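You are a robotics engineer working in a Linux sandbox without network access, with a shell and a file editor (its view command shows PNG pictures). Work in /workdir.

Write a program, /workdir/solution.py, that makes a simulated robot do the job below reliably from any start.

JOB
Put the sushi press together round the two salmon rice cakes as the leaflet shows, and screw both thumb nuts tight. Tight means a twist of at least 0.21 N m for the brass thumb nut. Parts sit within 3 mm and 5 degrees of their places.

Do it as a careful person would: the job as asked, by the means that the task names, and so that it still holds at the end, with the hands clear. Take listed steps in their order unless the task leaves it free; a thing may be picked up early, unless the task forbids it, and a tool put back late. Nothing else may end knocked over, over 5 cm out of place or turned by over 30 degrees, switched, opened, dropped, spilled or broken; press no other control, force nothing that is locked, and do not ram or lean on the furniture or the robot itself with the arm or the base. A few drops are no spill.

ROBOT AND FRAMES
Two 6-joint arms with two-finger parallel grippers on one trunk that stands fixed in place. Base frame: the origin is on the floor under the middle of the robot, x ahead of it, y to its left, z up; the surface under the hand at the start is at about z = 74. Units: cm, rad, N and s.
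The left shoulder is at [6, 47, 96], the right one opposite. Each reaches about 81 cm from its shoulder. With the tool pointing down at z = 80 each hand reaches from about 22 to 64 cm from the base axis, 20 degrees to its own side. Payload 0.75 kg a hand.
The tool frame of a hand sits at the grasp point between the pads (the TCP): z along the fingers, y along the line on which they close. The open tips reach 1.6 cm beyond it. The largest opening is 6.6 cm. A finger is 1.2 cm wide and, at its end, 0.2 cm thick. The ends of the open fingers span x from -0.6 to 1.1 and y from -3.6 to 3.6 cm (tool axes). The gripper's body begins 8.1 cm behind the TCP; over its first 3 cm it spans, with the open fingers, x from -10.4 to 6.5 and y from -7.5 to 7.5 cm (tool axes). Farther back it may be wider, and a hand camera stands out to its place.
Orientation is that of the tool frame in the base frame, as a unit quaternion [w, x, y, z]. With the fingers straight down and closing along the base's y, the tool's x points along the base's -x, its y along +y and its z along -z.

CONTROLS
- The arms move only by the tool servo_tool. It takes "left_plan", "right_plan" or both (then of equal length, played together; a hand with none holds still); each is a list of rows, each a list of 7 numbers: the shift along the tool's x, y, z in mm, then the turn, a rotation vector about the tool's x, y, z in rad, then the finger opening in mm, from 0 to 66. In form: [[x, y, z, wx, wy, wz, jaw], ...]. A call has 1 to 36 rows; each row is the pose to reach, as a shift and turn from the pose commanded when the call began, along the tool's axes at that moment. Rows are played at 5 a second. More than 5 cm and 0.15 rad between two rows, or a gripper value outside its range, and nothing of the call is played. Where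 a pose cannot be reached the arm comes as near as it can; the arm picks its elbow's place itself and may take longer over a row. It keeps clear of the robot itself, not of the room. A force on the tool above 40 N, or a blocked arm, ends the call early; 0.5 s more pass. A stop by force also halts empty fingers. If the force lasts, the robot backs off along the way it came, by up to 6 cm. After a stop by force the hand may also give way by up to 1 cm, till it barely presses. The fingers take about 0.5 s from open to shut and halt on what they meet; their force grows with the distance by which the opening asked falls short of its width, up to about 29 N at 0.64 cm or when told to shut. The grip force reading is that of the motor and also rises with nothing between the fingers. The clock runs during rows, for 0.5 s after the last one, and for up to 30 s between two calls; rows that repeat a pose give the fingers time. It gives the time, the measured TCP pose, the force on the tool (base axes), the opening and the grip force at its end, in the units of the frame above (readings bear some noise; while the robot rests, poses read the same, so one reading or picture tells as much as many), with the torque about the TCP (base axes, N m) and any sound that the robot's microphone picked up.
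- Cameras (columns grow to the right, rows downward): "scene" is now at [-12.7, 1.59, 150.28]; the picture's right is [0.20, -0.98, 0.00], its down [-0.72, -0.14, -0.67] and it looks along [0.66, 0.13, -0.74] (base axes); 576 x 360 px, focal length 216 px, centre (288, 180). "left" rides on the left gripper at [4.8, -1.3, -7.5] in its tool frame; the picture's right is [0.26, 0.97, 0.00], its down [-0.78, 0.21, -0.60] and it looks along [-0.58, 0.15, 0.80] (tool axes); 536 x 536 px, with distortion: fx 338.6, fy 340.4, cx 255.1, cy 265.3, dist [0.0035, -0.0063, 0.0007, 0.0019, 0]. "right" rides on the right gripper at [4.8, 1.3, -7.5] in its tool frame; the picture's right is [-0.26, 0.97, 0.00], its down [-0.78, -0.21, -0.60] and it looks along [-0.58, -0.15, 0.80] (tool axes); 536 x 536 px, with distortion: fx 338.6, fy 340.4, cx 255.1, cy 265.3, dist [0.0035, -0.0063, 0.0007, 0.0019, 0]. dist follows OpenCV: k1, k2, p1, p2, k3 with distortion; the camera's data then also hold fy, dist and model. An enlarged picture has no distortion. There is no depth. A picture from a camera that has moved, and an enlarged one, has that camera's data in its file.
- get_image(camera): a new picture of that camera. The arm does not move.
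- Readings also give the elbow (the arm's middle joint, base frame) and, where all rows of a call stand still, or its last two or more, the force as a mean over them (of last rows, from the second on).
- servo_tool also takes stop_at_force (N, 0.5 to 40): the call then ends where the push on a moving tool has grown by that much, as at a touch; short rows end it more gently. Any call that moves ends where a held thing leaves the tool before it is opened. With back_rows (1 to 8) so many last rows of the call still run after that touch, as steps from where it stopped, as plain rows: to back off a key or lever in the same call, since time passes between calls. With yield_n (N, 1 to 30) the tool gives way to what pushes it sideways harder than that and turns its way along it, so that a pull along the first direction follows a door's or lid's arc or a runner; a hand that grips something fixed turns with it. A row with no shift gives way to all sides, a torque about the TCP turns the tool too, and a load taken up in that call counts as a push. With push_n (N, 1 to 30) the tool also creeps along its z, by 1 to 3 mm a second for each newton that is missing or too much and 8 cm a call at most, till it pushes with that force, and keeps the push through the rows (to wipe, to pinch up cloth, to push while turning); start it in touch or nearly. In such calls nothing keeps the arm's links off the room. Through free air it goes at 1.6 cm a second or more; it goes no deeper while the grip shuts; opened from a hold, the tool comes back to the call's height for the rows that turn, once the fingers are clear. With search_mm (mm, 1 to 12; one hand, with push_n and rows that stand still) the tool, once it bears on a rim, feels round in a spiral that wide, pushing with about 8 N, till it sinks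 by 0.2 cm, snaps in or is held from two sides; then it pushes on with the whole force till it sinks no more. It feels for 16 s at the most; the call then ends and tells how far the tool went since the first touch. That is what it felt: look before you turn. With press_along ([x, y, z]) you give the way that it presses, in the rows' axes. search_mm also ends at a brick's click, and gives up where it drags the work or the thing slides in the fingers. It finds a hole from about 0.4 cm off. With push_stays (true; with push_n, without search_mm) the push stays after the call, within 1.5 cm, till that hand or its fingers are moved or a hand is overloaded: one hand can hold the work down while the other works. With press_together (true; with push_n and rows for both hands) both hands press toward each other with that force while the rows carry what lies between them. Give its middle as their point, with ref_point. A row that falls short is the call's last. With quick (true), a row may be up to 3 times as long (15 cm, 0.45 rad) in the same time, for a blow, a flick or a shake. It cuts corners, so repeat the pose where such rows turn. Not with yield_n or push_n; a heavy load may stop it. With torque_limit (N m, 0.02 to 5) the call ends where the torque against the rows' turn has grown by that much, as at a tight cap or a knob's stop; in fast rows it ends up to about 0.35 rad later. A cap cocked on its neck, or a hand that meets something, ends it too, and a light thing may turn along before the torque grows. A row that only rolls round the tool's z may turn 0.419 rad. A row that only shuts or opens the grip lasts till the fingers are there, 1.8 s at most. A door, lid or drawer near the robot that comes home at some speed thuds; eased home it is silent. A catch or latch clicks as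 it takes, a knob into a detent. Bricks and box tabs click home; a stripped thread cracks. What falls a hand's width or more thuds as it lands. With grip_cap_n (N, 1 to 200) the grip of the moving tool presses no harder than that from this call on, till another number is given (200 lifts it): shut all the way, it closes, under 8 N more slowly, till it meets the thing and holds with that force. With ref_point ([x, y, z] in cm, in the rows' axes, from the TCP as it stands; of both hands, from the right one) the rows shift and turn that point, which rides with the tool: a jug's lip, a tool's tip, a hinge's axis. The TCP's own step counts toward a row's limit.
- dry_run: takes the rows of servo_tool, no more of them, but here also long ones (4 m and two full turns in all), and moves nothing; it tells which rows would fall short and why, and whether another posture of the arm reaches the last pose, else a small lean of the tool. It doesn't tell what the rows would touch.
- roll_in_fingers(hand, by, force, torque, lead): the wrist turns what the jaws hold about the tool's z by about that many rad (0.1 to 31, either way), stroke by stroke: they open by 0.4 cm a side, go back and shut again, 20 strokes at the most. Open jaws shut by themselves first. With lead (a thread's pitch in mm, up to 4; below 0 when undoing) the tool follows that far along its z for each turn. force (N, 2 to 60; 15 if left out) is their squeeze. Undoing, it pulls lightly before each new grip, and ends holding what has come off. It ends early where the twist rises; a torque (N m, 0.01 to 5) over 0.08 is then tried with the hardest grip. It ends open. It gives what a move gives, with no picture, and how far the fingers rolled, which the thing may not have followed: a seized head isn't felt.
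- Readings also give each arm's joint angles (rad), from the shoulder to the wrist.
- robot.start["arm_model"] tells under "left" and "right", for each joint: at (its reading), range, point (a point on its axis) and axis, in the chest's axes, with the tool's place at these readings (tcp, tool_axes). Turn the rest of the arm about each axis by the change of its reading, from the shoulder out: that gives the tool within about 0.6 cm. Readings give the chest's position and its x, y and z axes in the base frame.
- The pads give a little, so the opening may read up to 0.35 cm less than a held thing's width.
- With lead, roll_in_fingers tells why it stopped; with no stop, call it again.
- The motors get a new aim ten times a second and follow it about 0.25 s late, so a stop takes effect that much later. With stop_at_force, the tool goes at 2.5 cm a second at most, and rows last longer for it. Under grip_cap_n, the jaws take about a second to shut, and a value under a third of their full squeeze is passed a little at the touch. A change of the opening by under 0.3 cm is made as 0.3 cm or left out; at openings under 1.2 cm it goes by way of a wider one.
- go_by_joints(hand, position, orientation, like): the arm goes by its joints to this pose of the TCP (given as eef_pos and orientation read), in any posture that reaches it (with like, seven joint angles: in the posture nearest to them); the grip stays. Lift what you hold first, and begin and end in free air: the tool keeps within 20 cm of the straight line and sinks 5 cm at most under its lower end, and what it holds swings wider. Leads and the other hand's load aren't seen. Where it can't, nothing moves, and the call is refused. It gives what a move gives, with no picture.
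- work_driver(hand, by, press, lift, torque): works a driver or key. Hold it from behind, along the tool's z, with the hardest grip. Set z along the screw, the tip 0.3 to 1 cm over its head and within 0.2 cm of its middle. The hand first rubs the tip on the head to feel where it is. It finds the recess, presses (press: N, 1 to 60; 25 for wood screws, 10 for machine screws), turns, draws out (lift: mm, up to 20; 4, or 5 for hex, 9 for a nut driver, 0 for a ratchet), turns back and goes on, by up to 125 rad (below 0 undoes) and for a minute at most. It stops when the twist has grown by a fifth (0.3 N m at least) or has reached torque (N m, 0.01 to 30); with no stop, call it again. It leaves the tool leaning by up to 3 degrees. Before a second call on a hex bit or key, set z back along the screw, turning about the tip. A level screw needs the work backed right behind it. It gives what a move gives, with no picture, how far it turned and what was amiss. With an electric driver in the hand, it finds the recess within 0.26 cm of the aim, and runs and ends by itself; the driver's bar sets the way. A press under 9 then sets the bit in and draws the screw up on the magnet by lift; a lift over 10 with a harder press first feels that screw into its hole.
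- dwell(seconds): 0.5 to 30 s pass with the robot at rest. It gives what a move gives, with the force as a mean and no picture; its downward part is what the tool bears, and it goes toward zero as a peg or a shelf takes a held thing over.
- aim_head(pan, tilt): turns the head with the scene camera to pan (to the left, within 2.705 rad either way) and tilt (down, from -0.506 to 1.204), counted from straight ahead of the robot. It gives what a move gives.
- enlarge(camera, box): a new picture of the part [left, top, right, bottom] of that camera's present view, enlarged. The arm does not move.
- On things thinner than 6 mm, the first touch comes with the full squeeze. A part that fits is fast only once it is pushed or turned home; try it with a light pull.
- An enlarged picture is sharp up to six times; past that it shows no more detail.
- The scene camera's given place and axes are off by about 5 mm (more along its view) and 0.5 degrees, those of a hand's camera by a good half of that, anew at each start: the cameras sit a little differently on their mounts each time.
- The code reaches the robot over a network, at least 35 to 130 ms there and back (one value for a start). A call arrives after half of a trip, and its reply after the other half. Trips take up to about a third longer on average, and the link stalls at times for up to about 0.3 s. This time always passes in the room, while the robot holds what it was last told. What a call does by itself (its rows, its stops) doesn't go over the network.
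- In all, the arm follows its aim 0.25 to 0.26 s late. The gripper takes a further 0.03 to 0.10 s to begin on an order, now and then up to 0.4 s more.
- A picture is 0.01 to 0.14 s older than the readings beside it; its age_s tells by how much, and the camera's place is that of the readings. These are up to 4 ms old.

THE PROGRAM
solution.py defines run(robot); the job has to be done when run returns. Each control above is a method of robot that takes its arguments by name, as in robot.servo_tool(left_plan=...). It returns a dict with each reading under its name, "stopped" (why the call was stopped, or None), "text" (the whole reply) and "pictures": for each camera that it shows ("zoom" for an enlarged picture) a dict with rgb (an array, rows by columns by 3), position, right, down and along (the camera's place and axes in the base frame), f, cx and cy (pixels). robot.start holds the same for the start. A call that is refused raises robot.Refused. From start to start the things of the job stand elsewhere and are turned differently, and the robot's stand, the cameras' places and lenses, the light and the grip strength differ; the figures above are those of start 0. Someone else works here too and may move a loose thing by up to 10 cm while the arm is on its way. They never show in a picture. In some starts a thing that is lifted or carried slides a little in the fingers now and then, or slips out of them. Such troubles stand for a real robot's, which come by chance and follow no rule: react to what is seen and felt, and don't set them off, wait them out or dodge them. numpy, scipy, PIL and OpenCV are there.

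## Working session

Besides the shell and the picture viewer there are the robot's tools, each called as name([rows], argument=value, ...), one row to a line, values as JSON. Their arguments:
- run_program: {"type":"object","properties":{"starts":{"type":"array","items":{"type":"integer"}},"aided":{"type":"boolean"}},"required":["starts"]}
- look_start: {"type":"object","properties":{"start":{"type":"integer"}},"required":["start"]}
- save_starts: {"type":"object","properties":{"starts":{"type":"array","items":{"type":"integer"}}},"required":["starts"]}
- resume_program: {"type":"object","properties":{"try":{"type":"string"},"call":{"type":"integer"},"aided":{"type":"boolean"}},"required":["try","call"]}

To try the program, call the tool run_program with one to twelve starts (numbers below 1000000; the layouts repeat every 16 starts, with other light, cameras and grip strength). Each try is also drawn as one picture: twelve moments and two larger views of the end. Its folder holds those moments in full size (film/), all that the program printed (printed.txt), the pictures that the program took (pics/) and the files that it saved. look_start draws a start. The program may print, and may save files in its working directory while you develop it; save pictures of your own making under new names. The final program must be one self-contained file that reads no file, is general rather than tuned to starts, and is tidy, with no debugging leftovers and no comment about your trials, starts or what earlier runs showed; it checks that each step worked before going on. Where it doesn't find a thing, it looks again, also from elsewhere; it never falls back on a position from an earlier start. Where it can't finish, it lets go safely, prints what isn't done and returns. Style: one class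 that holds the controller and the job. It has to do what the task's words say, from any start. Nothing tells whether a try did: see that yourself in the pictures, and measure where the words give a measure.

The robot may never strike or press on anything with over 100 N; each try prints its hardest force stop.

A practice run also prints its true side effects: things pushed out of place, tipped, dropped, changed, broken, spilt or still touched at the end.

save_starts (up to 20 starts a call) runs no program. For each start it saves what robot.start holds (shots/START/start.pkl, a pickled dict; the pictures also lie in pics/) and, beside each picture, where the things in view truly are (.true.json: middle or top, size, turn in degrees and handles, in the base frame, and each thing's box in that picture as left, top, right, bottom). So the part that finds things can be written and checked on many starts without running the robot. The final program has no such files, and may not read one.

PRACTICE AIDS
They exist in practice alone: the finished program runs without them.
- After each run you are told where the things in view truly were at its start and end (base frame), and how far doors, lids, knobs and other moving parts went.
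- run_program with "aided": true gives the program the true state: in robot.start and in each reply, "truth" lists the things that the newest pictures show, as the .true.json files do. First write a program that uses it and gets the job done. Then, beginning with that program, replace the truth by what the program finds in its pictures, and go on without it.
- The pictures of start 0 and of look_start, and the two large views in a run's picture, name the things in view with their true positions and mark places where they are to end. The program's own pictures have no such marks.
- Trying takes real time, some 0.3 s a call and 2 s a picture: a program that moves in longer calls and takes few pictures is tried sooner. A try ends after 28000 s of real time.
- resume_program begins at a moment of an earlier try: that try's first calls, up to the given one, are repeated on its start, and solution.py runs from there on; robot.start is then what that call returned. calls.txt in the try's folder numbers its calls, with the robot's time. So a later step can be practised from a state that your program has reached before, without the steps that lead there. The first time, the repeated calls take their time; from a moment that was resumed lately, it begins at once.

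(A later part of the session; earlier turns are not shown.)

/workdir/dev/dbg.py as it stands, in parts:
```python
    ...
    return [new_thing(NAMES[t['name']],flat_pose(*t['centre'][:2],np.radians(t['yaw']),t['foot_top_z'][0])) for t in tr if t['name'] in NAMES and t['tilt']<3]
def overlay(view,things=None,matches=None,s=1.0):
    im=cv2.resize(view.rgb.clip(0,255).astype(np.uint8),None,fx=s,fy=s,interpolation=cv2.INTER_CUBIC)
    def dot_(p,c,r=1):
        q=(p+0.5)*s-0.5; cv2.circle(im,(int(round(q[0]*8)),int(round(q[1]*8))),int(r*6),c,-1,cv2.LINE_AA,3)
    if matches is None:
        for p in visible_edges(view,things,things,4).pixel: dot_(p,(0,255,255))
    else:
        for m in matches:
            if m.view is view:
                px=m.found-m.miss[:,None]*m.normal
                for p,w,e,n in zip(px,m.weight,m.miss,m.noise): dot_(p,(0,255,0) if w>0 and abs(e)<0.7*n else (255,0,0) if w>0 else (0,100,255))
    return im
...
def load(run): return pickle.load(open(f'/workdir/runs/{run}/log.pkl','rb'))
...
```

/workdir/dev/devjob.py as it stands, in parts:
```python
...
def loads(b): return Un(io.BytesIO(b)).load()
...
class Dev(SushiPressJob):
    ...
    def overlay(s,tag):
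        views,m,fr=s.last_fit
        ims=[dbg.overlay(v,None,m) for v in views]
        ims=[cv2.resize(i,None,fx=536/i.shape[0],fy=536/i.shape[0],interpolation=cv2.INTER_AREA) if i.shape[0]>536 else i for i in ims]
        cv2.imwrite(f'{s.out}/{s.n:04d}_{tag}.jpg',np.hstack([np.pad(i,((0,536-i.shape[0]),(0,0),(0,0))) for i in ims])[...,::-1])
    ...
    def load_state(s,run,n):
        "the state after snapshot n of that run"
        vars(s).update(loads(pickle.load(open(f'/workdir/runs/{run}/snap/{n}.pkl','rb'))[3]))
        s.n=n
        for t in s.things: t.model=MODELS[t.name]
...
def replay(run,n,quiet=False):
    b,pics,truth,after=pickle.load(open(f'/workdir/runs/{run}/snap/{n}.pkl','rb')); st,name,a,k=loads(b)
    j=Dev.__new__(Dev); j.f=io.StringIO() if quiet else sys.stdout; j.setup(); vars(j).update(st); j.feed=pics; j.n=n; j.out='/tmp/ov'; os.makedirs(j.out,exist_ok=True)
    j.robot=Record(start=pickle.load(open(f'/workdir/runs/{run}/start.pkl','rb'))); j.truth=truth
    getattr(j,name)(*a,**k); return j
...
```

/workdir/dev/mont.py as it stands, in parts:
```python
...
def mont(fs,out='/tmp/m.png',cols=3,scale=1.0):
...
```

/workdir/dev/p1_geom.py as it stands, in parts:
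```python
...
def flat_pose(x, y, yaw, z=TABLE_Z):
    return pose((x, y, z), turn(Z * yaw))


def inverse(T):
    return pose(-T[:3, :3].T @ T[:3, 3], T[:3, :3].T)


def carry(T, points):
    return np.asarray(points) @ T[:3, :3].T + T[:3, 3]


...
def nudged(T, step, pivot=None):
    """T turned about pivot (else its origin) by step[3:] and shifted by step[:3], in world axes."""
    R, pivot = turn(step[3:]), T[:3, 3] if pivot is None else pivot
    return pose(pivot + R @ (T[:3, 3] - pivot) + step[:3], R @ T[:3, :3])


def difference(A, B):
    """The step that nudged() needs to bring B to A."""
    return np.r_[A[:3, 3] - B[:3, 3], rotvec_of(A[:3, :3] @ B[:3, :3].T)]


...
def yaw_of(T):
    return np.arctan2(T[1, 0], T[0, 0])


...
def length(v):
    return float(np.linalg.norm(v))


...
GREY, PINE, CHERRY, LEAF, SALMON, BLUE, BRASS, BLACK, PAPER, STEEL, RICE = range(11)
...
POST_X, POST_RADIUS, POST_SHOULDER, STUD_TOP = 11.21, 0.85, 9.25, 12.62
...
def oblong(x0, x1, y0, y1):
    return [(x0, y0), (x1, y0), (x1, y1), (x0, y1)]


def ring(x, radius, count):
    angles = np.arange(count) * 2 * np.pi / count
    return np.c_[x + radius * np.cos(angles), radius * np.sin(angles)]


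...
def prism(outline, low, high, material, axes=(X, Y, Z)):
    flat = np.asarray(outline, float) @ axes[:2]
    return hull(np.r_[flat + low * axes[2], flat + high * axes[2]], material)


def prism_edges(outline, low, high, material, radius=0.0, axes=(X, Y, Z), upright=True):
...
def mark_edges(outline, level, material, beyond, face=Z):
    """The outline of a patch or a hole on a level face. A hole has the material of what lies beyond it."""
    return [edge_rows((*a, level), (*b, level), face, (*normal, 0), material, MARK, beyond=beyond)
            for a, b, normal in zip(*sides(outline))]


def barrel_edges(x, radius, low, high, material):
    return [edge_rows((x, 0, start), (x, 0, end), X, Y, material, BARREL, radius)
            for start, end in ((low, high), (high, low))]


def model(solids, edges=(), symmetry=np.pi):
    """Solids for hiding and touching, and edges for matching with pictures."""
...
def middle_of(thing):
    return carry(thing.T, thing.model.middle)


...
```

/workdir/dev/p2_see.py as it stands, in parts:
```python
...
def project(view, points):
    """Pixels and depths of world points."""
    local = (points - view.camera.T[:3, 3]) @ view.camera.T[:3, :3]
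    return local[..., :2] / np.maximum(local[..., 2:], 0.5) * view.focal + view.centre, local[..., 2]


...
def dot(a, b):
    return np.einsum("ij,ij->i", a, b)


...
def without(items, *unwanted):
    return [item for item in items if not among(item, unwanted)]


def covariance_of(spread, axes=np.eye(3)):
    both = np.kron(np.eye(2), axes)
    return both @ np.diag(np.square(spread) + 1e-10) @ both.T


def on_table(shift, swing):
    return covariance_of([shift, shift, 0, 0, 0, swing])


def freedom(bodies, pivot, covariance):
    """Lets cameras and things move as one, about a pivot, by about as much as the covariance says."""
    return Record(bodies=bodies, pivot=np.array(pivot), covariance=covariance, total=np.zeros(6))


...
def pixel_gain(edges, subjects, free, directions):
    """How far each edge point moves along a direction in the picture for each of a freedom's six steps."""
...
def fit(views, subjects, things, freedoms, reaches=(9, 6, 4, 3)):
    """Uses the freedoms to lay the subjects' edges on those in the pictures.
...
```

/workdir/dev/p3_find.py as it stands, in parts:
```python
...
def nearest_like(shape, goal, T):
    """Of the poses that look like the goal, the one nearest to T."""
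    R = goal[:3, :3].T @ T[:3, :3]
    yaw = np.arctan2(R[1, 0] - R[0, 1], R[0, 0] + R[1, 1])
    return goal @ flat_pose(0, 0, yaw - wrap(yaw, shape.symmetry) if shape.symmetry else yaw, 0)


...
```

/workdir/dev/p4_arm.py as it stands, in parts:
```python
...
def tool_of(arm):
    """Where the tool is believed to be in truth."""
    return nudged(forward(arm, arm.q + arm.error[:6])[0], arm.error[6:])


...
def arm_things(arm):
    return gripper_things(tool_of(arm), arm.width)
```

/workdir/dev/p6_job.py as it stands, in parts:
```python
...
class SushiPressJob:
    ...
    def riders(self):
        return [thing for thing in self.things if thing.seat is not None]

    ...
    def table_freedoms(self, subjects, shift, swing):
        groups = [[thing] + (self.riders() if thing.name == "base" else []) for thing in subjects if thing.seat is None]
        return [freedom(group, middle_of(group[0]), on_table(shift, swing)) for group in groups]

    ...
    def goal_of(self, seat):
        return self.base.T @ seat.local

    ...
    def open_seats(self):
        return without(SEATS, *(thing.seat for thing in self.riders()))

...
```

```bash
cd /workdir/dev; cat > dim2.py <<'E'
"""fit model dimensions on look snapshots"""
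from devjob import *
from scipy.spatial import cKDTree
import p2_see
def scene(run,n,pick):
    j=replay(run,n,quiet=True); views,m,fr=j.last_fit
    b=pickle.load(open(f'/workdir/runs/{run}/snap/{n}.pkl','rb'))
    return Record(j=j,views=views,parts=pick(j),tag=(run,n),before=loads(b[0])[0])
def step(scs,make,D,keys,reach=(9,5,3)):
    H=np.eye(len(keys))/0.3**2; g=np.zeros(len(keys))
    for sc in scs:
        j=sc.j; ev=j.things+arm_things(j.arms[0])+arm_things(j.arms[1])
        for p in sc.parts: p.model=make(D,sc,p)
        subj=[t for t in j.things if t.trusted and length(middle_of(t)-middle_of(sc.parts[0]))<25]
        cams=[v.camera for v in sc.views]
        fr=[freedom([c],middle_of(sc.parts[0]),covariance_of([.3]*3+[.01]*3)) for c in cams if c is not j.head]
        fr+=j.table_freedoms(without(subj,*sc.parts),.1,.01)
        fr+=[freedom([p],middle_of(p),covariance_of([.5]*3+[.05]*3) if getattr(sc,'free',True) else on_table(.5,.05)) for p in sc.parts if p.name!='base']
        ms=sc.ms=p2_see.fit(sc.views,subj,ev,fr,reach); sc.fr=fr
        n=6*len(fr); N=np.zeros((n+len(keys),)*2); b=np.zeros(n+len(keys))
        for i,f in enumerate(fr): N[6*i:6*i+6,6*i:6*i+6]=np.linalg.inv(f.covariance)
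        for e in ms:
            Jd=np.zeros((len(e.point),len(keys)))
            for p in sc.parts:
                sel=e.owner==[t is p for t in subj].index(True)
                if not sel.any(): continue
                g3=pixel_gain(e,subj,freedom([p],middle_of(p),None),e.normal)[sel,:3]
                ix=cKDTree(p.model.point).query(carry(inverse(p.T),e.point[sel]))[1]
                for k,key in enumerate(keys):
                    M=make({**D,key:D[key]+1e-5},sc,p)
                    if len(M.point)==len(p.model.point): Jd[sel,k]=dot(g3,(M.point[ix]-p.model.point[ix])@p.T[:3,:3].T)/1e-5
            J=np.c_[e.gain,Jd]; w=e.weight/(1+(e.miss/(1.5*e.noise))**2)**2/e.noise**2
            N+=J.T@(J*w[:,None]); b+=J.T@(w*e.miss)
        S=np.linalg.solve(N[:n,:n],np.c_[N[:n,n:],b[:n]])
        H+=N[n:,n:]-N[n:,:n]@S[:,:-1]; g+=b[n:]-N[n:,:n]@S[:,-1]
    st=np.linalg.solve(H,g)
    for k,s in zip(keys,st): D[k]+=float(np.clip(1.3*s,-.15,.15))
    return np.sqrt(np.diag(np.linalg.inv(H)))
def show(scs,size=500):
    ims=[]
    for sc in scs:
        part=sc.parts[0]
        for v in (sc.views+[None]*3)[:3]:
            if v is None: ims.append(np.zeros((size,size,3),np.uint8)); continue
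            px=project(v,carry(part.T,part.model.skin))[0]; c=(px.min(0)+px.max(0))/2; h=max(np.ptp(px,axis=0))/2+15
            s=size/(2*h); im=dbg.overlay(v,None,sc.ms,s=s,r=2)
            x0,y0=((c-h)*s).astype(int); ims.append(np.pad(im,((2*size,)*2,(2*size,)*2,(0,0)))[y0+2*size:y0+3*size,x0+2*size:x0+3*size])
    dbg.mont(ims,cols=3)
E
sed -i 's/def overlay(view,things=None,matches=None,s=1.0):/def overlay(view,things=None,matches=None,s=1.0,r=1):/; s/def dot_(p,c,r=1):/def dot_(p,c):/' dbg.py
cat > x_c3.py <<'E'
from dim2 import *
def make(D,sc,p):
    sw=abs(p.T[:3,0]@sc.axis)>0.7
    o=lambda x,y:(oblong(-y/2,y/2,-x/2,x/2) if sw else oblong(-x/2,x/2,-y/2,y/2))
    rice,sal=o(D['rx'],D['ry']),o(D['sx'],D['sy'])
    re=prism_edges(rice,0,D['lev']-.3,RICE,0.1)
    return model([prism(rice,0,D['lev'],RICE),prism(sal,D['lev'],D['top'],SALMON)],prism_edges(sal,D['lev'],D['top'],SALMON,0.15)+re[0::3]+re[2::3],np.pi/2)
held=lambda j:[a.load for a in j.arms if a.load is not None]
R='015_start0'
for ns in ([193,198,205],[250,255]):
    scs=[scene(R,n,held) for n in ns]
    for sc in scs:
        sc.axis=tool_of(sc.j.arms[1])[:3,1]
        if ns[0]==250: sc.parts[0].T=nudged(sc.parts[0].T,np.array([-.2,0,.25,0,0,0]))
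    D=dict(rx=4.7,ry=4.25,sx=4.7,sy=4.2,lev=2.65,top=3.12)
    for i in range(7):
        sd=step(scs,make,D,list(D)); print({k:round(v,2) for k,v in D.items()},sd,[round(sc.parts[0].support,2) for sc in scs])
    for sc in scs: print(difference(sc.parts[0].T,nearest_like(sc.parts[0].model,sc.j.goal_of(sc.j.open_seats()[0]),sc.parts[0].T))*[1,1,1,57,57,57])
    keep=scs[-1:] if ns[0]==193 else keep+scs
show(keep)
E
OMP_NUM_THREADS=1 python3 x_c3.py
```

```text
{'rx': 4.69, 'ry': 4.31, 'sx': 4.75, 'sy': 4.21, 'lev': 2.59, 'top': 3.06} [0.02 0.03 0.03 0.03 0.04 0.03] [np.float64(0.91), np.float64(0.93), np.float64(0.94)]
{'rx': 4.7, 'ry': 4.34, 'sx': 4.76, 'sy': 4.21, 'lev': 2.53, 'top': 3.02} [0.02 0.03 0.03 0.03 0.03 0.02] [np.float64(0.94), np.float64(0.92), np.float64(0.92)]
{'rx': 4.7, 'ry': 4.36, 'sx': 4.76, 'sy': 4.21, 'lev': 2.52, 'top': 3.0} [0.02 0.03 0.03 0.03 0.03 0.02] [np.float64(0.95), np.float64(0.95), np.float64(0.92)]
{'rx': 4.71, 'ry': 4.35, 'sx': 4.76, 'sy': 4.21, 'lev': 2.51, 'top': 2.99} [0.02 0.02 0.03 0.03 0.03 0.02] [np.float64(0.94), np.float64(0.95), np.float64(0.93)]
{'rx': 4.71, 'ry': 4.36, 'sx': 4.76, 'sy': 4.21, 'lev': 2.51, 'top': 2.99} [0.02 0.02 0.03 0.03 0.03 0.02] [np.float64(0.95), np.float64(0.95), np.float64(0.92)]
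{'rx': 4.71, 'ry': 4.36, 'sx': 4.76, 'sy': 4.21, 'lev': 2.51, 'top': 2.99} [0.02 0.03 0.03 0.03 0.03 0.02] [np.float64(0.95), np.float64(0.95), np.float64(0.92)]
{'rx': 4.71, 'ry': 4.36, 'sx': 4.76, 'sy': 4.21, 'lev': 2.51, 'top': 2.99} [0.02 0.03 0.03 0.03 0.03 0.02] [np.float64(0.95), np.float64(0.95), np.float64(0.91)]
[-0.09 -0.07  6.52 -0.54  0.71 -0.34]
[-0.08 -0.04  4.92 -0.93  0.66 -0.58]
[-0.09 -0.03  3.7  -1.17  1.   -0.31]
{'rx': 4.7, 'ry': 4.21, 'sx': 4.69, 'sy': 4.1, 'lev': 2.58, 'top': 3.03} [0.03 0.03 0.02 0.04 0.05 0.03] [np.float64(0.7), np.float64(0.74)]
{'rx': 4.7, 'ry': 4.2, 'sx': 4.7, 'sy': 4.06, 'lev': 2.56, 'top': 3.02} [0.03 0.03 0.02 0.04 0.04 0.03] [np.float64(0.9), np.float64(0.8)]
{'rx': 4.7, 'ry': 4.19, 'sx': 4.7, 'sy': 4.05, 'lev': 2.53, 'top': 3.01} [0.02 0.03 0.02 0.03 0.04 0.03] [np.float64(0.94), np.float64(0.82)]
{'rx': 4.71, 'ry': 4.19, 'sx': 4.7, 'sy': 4.05, 'lev': 2.5, 'top': 2.99} [0.02 0.03 0.02 0.03 0.04 0.03] [np.float64(0.96), np.float64(0.81)]
{'rx': 4.72, 'ry': 4.18, 'sx': 4.71, 'sy': 4.05, 'lev': 2.46, 'top': 2.96} [0.02 0.03 0.02 0.03 0.03 0.03] [np.float64(0.97), np.float64(0.88)]
{'rx': 4.73, 'ry': 4.17, 'sx': 4.71, 'sy': 4.04, 'lev': 2.45, 'top': 2.95} [0.02 0.03 0.02 0.03 0.03 0.03] [np.float64(0.95), np.float64(0.91)]
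{'rx': 4.73, 'ry': 4.17, 'sx': 4.71, 'sy': 4.04, 'lev': 2.45, 'top': 2.94} [0.02 0.03 0.02 0.03 0.03 0.03] [np.float64(0.93), np.float64(0.92)]
[ 0.15  0.06  6.22 -0.02 -0.39  0.5 ]
[-0.2  -0.03  5.02 -1.28  0.06 -1.04]
```

View /tmp/m.png

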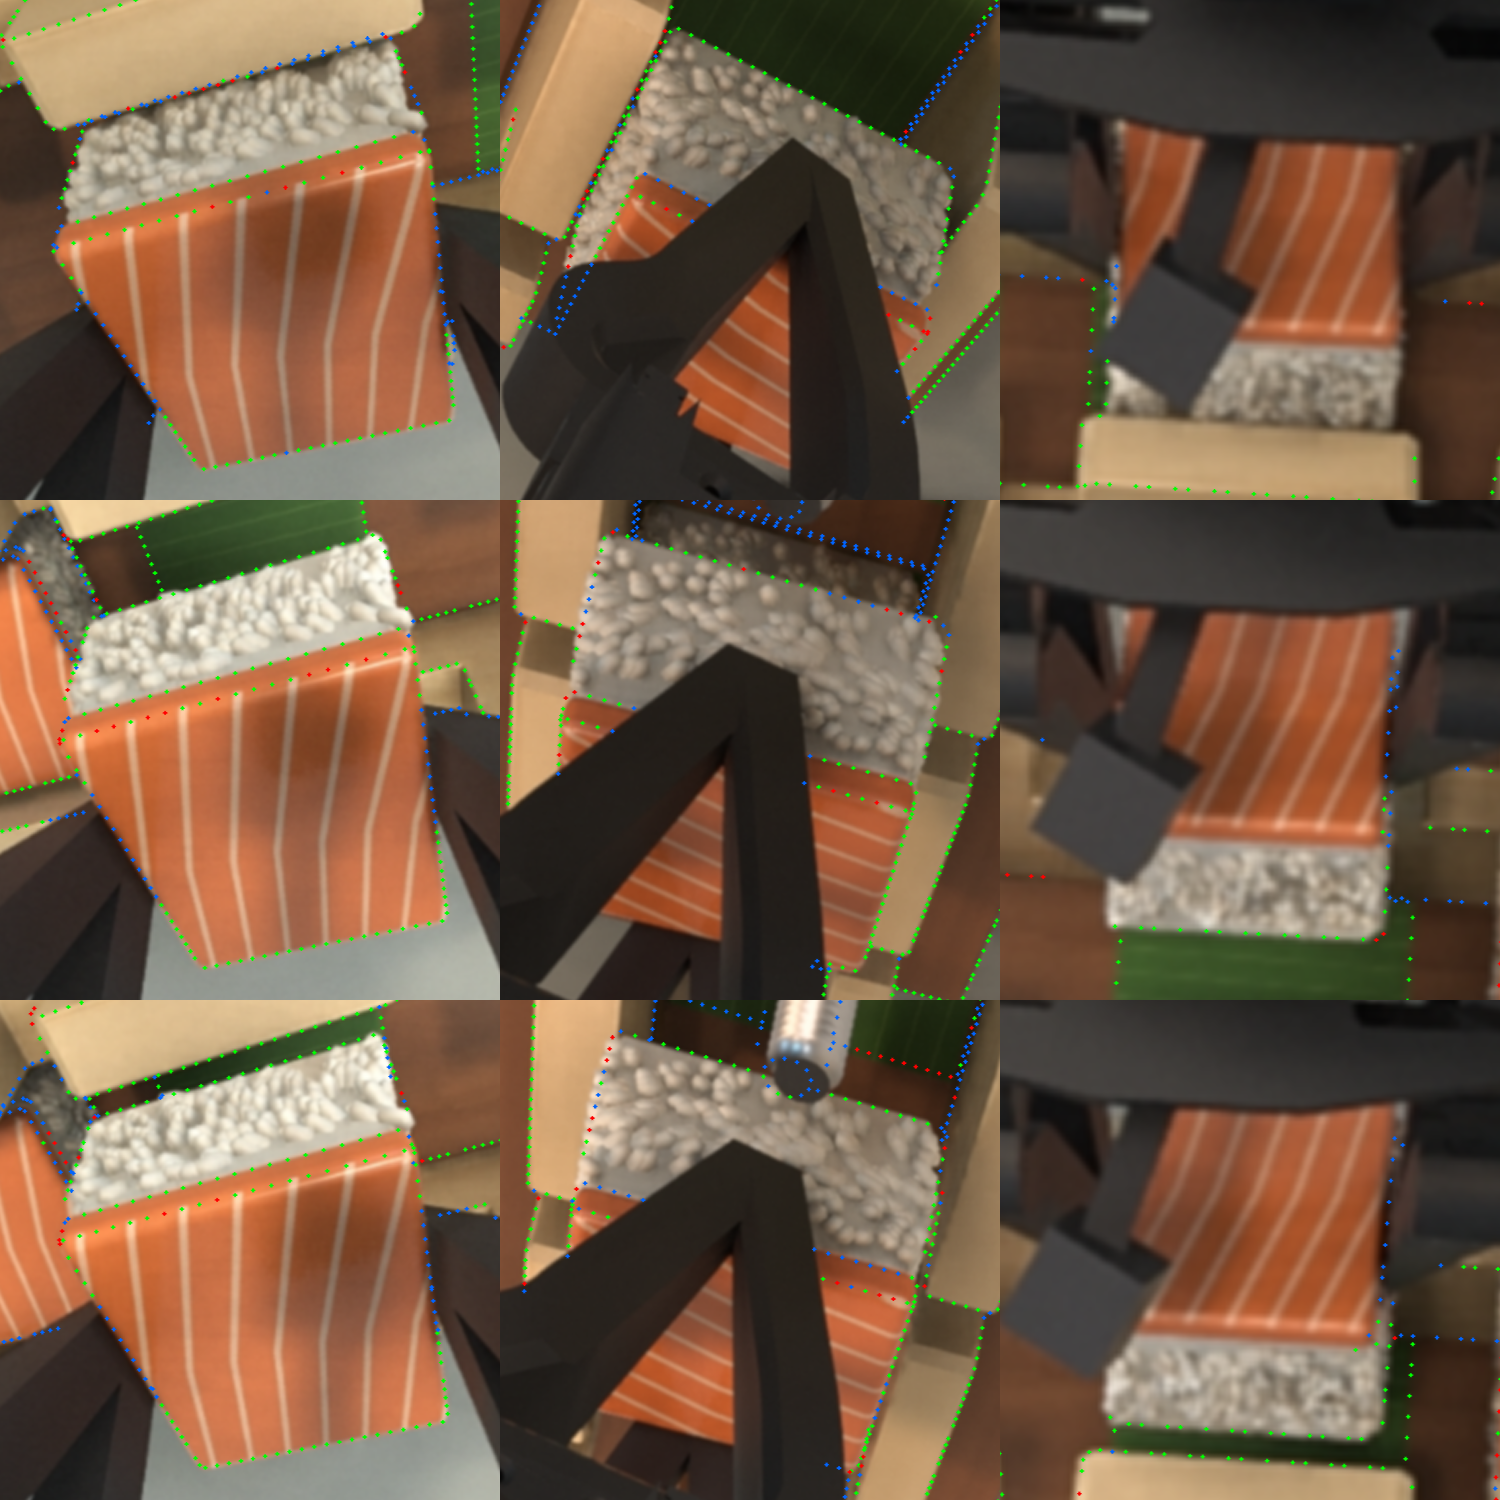

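```bash
cd /workdir/dev; cat > x_c4.py <<'E'
from dim2 import *
R='015_start0'
for n in (193,198,205,218,250,255,262,270):
    st=loads(pickle.load(open(f'/workdir/runs/{R}/snap/{n}.pkl','rb'))[0])[0]; print(n,st['arms'][1].width,end='; ')
def make(D,sc,p):
    o=lambda x:oblong(-x/2,x/2,-x/2,x/2)
    rice,sal=o(D['r']),o(D['s'])
    re=prism_edges(rice,D['z0'],D['lev']-.3,RICE,0.1)
    return model([prism(rice,0,D['lev'],RICE),prism(sal,D['lev'],D['top'],SALMON)],prism_edges(sal,D['lev'],D['top'],SALMON,0.15)+re[0::3]+re[2::3],np.pi/2)
for ns in ([179,181,235,237],[225]):
    scs=[scene(R,n,lambda j:[t for t in j.things if t.name=='cake' and (t.T[2,3]>76)==(n==225)]) for n in ns]
    for sc in scs:
        sc.free=False
        for p in sc.parts: p.T=flat_pose(*p.T[:2,3],yaw_of(p.T),76.25 if ns[0]==225 else 74.8)
    D=dict(r=4.7,s=4.7,z0=0.1,lev=2.65,top=3.12)
    for i in range(6):
        sd=step(scs,make,D,list(D))
    print({k:round(v,2) for k,v in D.items()},sd,[round(sc.parts[0].support,2) for sc in scs])
    keep=scs[:2] if ns[0]==179 else keep+scs
show(keep)
E
OMP_NUM_THREADS=1 python3 x_c4.py
```

```text
193 4.22; 198 4.22; 205 4.22; 218 4.22; 250 4.03; 255 4.03; 262 4.03; 270 4.03; {'r': 4.74, 's': 4.7, 'z0': 0.74, 'lev': 3.08, 'top': 3.49} [0.05 0.05 0.17 0.12 0.11] [np.float64(1.0), np.float64(0.99), np.float64(0.97), np.float64(1.0)]
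{'r': 4.85, 's': 4.79, 'z0': 0.1, 'lev': 2.42, 'top': 3.13} [0.14 0.03 0.3  0.3  0.03] [np.float64(0.75)]
```

View /tmp/m.png

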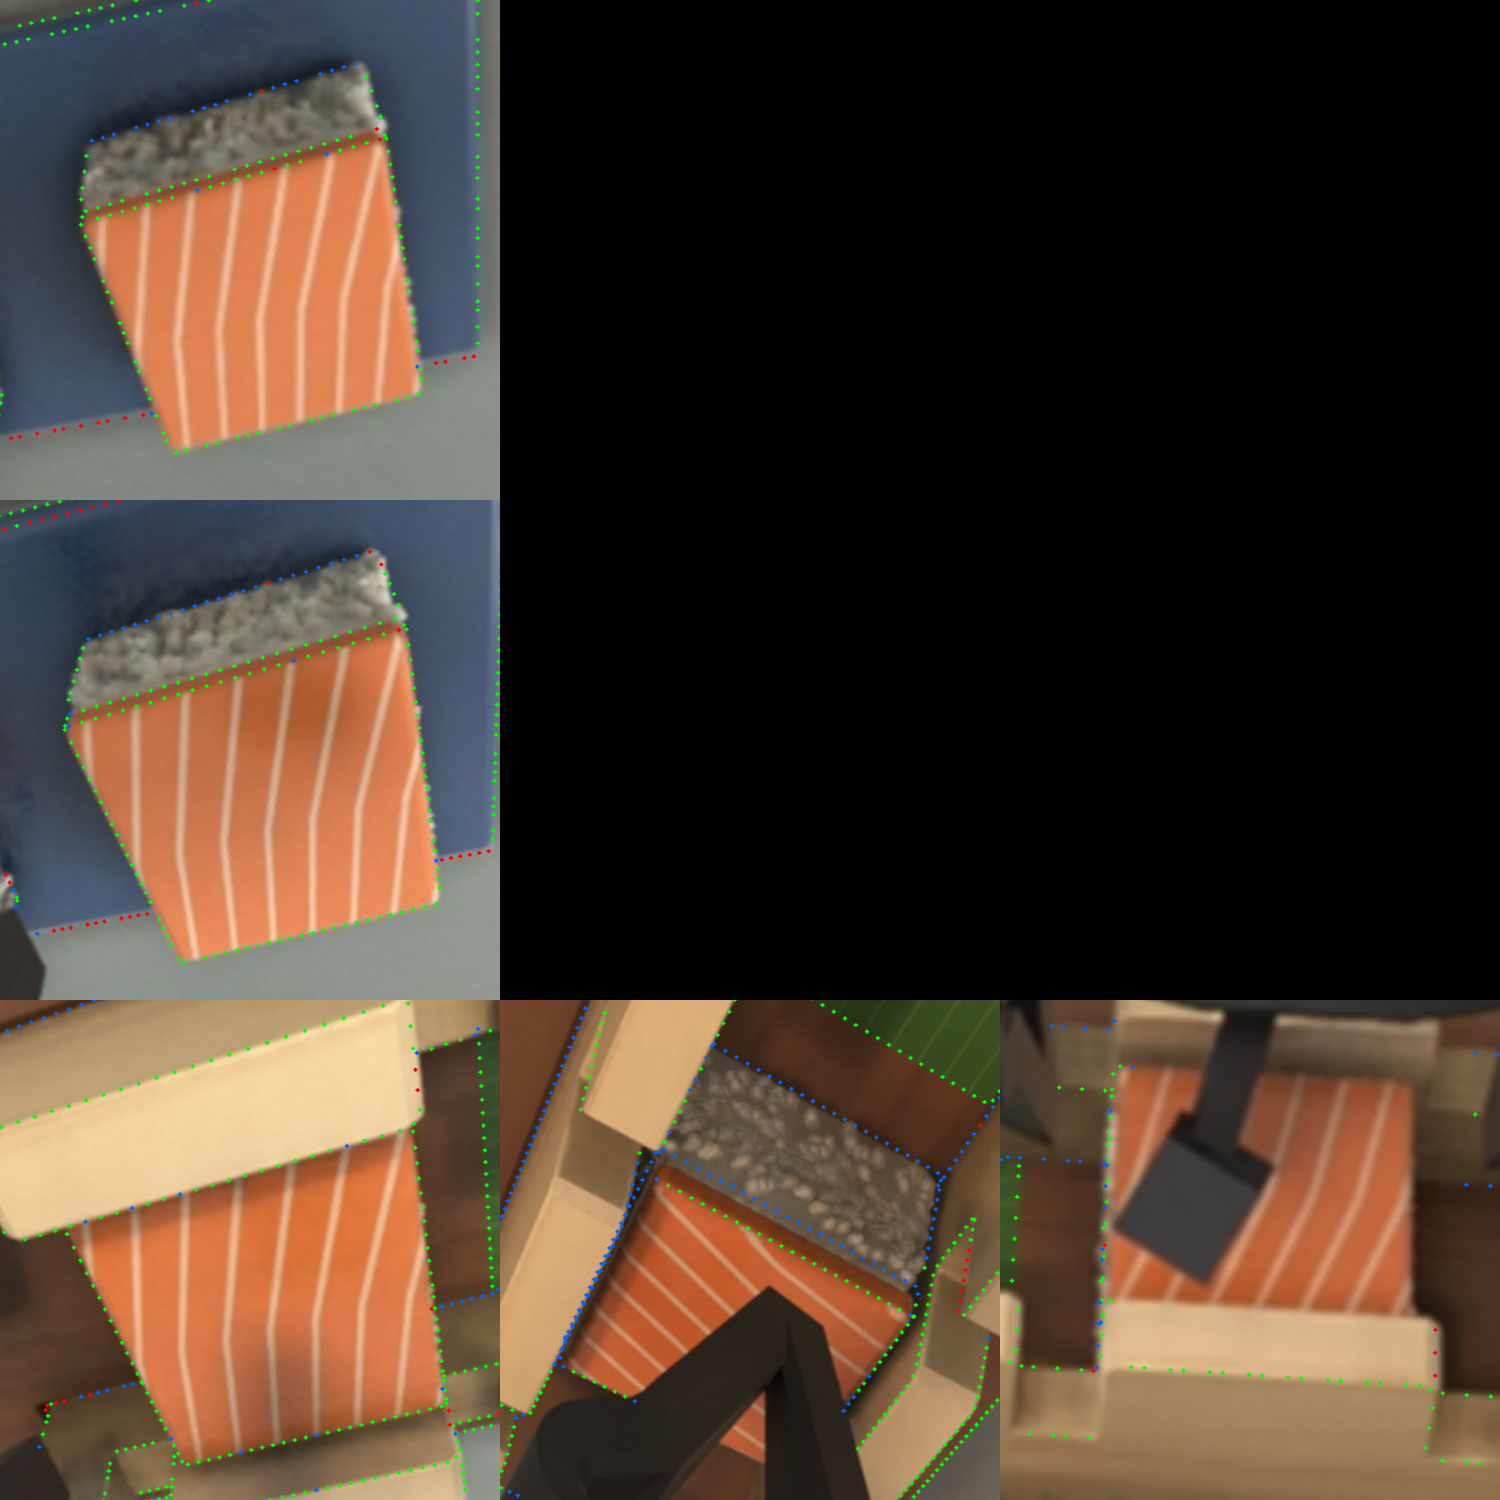

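```bash
cd /workdir/dev; sed -i 's/ for c in cams if c is not j.head\]/ for c in cams]/' dim2.py; cat > x_c5.py <<'E'
from dim2 import *
import p1_geom as G
def base_m(D):
    plate = oblong(-D['bx'], D['bx'], -D['by'], D['by']); T=D['top']
    solids, edges = [prism(plate, 0, T, CHERRY)], prism_edges(plate, D['z0'], T, CHERRY, D['br'])
    for side in (-1, 1):
        post, leaf = side * D['px'], oblong(side * D['lx'] - D['lw'], side * D['lx'] + D['lw'], -D['lh'], D['lh'])
        solids += [prism(leaf, T - 0.2, T + 0.005, LEAF),
                   prism(ring(post, POST_RADIUS, 8), T, D['sh'], STEEL),
                   prism(ring(post, 0.38, 8), D['sh'], D['st'], STEEL)]
        edges += mark_edges(leaf, D['lz'], LEAF, CHERRY)
        edges += mark_edges(oblong(-D['gx'], D['gx'], side * D['gy'] - D['gw'], side * D['gy'] + D['gw']), D['lz'], CHERRY, CHERRY)
        edges += barrel_edges(post, D['pr'], 3.3, 9.2, STEEL)
        edges += barrel_edges(post, D['sr'], 9.6, 12.4, STEEL)
        edges += prism_edges(ring(post, D['pr'], 16), 0, D['sh'], STEEL, upright=False)[1::2]
        edges += prism_edges(ring(post, D['tr'], 12), 0, D['st'], STEEL, upright=False)[1::2]
    return model(solids, edges)
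def board_m(D):
    half,height,depth=D['Lh'],D['Lt'],D['Ld']; z=D['Lz']
    axes, slot, chamfer, thick = (X, Z, Y), D['Ls'], 0.16, D['Lw'] / 2
    outline, ends = [(-half, z), (half, z), (half, height)], [half]
    for x in (D['Lx'],0,-D['Lx']):
        outline += [(x + slot + chamfer, height), (x + slot, height - chamfer), (x + slot, height - depth),
                    (x - slot, height - depth), (x - slot, height - chamfer), (x - slot - chamfer, height)]
        ends += [x + slot, x - slot]
    outline.append((-half, height)); ends.append(-half)
    pieces = [oblong(-half, half, 0, height - depth)]+[oblong(ends[i + 1], ends[i], 0, height) for i in range(0, len(ends), 2)]
    return model([prism(piece, -thick, thick, PINE, axes) for piece in pieces], prism_edges(outline, -thick, thick, PINE, D['Lr'], axes))
def cake_m(D):
    o=lambda x:oblong(-x/2,x/2,-x/2,x/2)
    rice,sal=o(4.73),o(4.72); t=D['Ct']
    re=prism_edges(rice,t-2.97,t-.8,RICE,0.1)
    return model([prism(rice,0,t-.48,RICE),prism(sal,t-.48,t,SALMON)],prism_edges(sal,t-.48,t,SALMON,0.15)+re[0::3]+re[2::3],np.pi/2)
cache={}
def make(D,sc,p):
    key=(p.name,)+tuple(v for k,v in D.items() if (k[0]=='L')==(p.name=='long board') and (k[0]=='C')==(p.name=='cake'))
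    if key not in cache: cache[key]={'base':base_m,'long board':board_m,'cake':cake_m}[p.name](D)
    return cache[key]
import glob
L=[]
for R in ('011_start0','013_start0','015_start0'):
    for l in open(f'../runs/{R}/notes.txt'):
        if ' obs ' in l: L.append((R,int(l[1:].split()[0])))
L=[x for x in L if x[1]<=255]; print(L)
scs=[scene(R,n,lambda j:[j.base]+j.riders()) for R,n in L[::2]]
for sc in scs:
    sc.free=False
    for p in sc.parts[1:]: p.T=flat_pose(*p.T[:2,3],yaw_of(p.T),74+p.seat.local[2,3])
    for a in sc.j.arms:
        if a.load is not None: a.load.trusted=False
D=dict(bx=13.5,by=6,top=2.25,z0=0,br=.03,px=11.21,lx=3.2,lw=2.4,lh=2.5,lz=2.25,gx=8.9,gy=3.2,gw=.64,pr=.85,sr=.37,tr=.26,sh=9.25,st=12.62,
       Lh=8.78,Lt=4.79,Ld=2.18,Lz=0,Ls=.655,Lw=1.21,Lx=6.4,Lr=.04,Ct=3.12)
keys=[k for k in D if k not in('bx','Lz')]
for i in range(6):
    cache.clear(); sd=step(scs,make,D,keys,(5,3))
    print({k:round(v,2) for k,v in D.items()},flush=True)
print(dict(zip(keys,sd.round(2).tolist())))
show(scs[1::3][:3],600)
E
OMP_NUM_THREADS=1 timeout 550 python3 x_c5.py
```

```text
[('013_start0', 91), ('013_start0', 101), ('013_start0', 105), ('013_start0', 115), ('013_start0', 122), ('013_start0', 147), ('013_start0', 151), ('013_start0', 158), ('013_start0', 165), ('013_start0', 189), ('013_start0', 195), ('015_start0', 193), ('015_start0', 198), ('015_start0', 205), ('015_start0', 218), ('015_start0', 225), ('015_start0', 250), ('015_start0', 255)]
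{'bx': 13.5, 'by': 6.02, 'top': 2.28, 'z0': 0.11, 'br': 0.03, 'px': 11.22, 'lx': 3.23, 'lw': 2.42, 'lh': 2.48, 'lz': 2.28, 'gx': 8.99, 'gy': 3.2, 'gw': 0.67, 'pr': 0.86, 'sr': 0.37, 'tr': 0.3, 'sh': 9.2, 'st': 12.6, 'Lh': 8.8, 'Lt': 4.84, 'Ld': 2.15, 'Lz': 0, 'Ls': 0.65, 'Lw': 1.22, 'Lx': 6.43, 'Lr': 0.04, 'Ct': 3.26}
{'bx': 13.5, 'by': 6.02, 'top': 2.29, 'z0': 0.1, 'br': 0.03, 'px': 11.22, 'lx': 3.23, 'lw': 2.41, 'lh': 2.48, 'lz': 2.28, 'gx': 9.03, 'gy': 3.2, 'gw': 0.71, 'pr': 0.86, 'sr': 0.37, 'tr': 0.31, 'sh': 9.2, 'st': 12.62, 'Lh': 8.8, 'Lt': 4.83, 'Ld': 2.16, 'Lz': 0, 'Ls': 0.65, 'Lw': 1.22, 'Lx': 6.43, 'Lr': 0.04, 'Ct': 3.28}
{'bx': 13.5, 'by': 6.02, 'top': 2.28, 'z0': 0.09, 'br': 0.03, 'px': 11.22, 'lx': 3.22, 'lw': 2.41, 'lh': 2.47, 'lz': 2.29, 'gx': 9.03, 'gy': 3.2, 'gw': 0.74, 'pr': 0.86, 'sr': 0.37, 'tr': 0.31, 'sh': 9.2, 'st': 12.62, 'Lh': 8.8, 'Lt': 4.84, 'Ld': 2.16, 'Lz': 0, 'Ls': 0.65, 'Lw': 1.22, 'Lx': 6.43, 'Lr': 0.04, 'Ct': 3.27}
{'bx': 13.5, 'by': 6.01, 'top': 2.27, 'z0': 0.08, 'br': 0.03, 'px': 11.22, 'lx': 3.22, 'lw': 2.41, 'lh': 2.45, 'lz': 2.31, 'gx': 9.02, 'gy': 3.21, 'gw': 0.77, 'pr': 0.86, 'sr': 0.37, 'tr': 0.31, 'sh': 9.21, 'st': 12.62, 'Lh': 8.79, 'Lt': 4.85, 'Ld': 2.16, 'Lz': 0, 'Ls': 0.65, 'Lw': 1.22, 'Lx': 6.43, 'Lr': 0.04, 'Ct': 3.3}
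{'bx': 13.5, 'by': 6.01, 'top': 2.26, 'z0': 0.07, 'br': 0.03, 'px': 11.22, 'lx': 3.21, 'lw': 2.4, 'lh': 2.43, 'lz': 2.34, 'gx': 9.01, 'gy': 3.21, 'gw': 0.79, 'pr': 0.86, 'sr': 0.37, 'tr': 0.32, 'sh': 9.2, 'st': 12.61, 'Lh': 8.79, 'Lt': 4.86, 'Ld': 2.17, 'Lz': 0, 'Ls': 0.65, 'Lw': 1.22, 'Lx': 6.43, 'Lr': 0.04, 'Ct': 3.32}
{'bx': 13.5, 'by': 6.01, 'top': 2.26, 'z0': 0.06, 'br': 0.03, 'px': 11.22, 'lx': 3.21, 'lw': 2.4, 'lh': 2.43, 'lz': 2.34, 'gx': 9.0, 'gy': 3.21, 'gw': 0.79, 'pr': 0.86, 'sr': 0.37, 'tr': 0.32, 'sh': 9.21, 'st': 12.61, 'Lh': 8.79, 'Lt': 4.86, 'Ld': 2.17, 'Lz': 0, 'Ls': 0.65, 'Lw': 1.22, 'Lx': 6.43, 'Lr': 0.04, 'Ct': 3.31}
{'by': 0.01, 'top': 0.01, 'z0': 0.02, 'br': 0.3, 'px': 0.01, 'lx': 0.0, 'lw': 0.0, 'lh': 0.01, 'lz': 0.01, 'gx': 0.02, 'gy': 0.01, 'gw': 0.01, 'pr': 0.01, 'sr': 0.3, 'tr': 0.01, 'sh': 0.02, 'st': 0.03, 'Lh': 0.01, 'Lt': 0.02, 'Ld': 0.02, 'Ls': 0.01, 'Lw': 0.01, 'Lx': 0.01, 'Lr': 0.3, 'Ct': 0.06}
```

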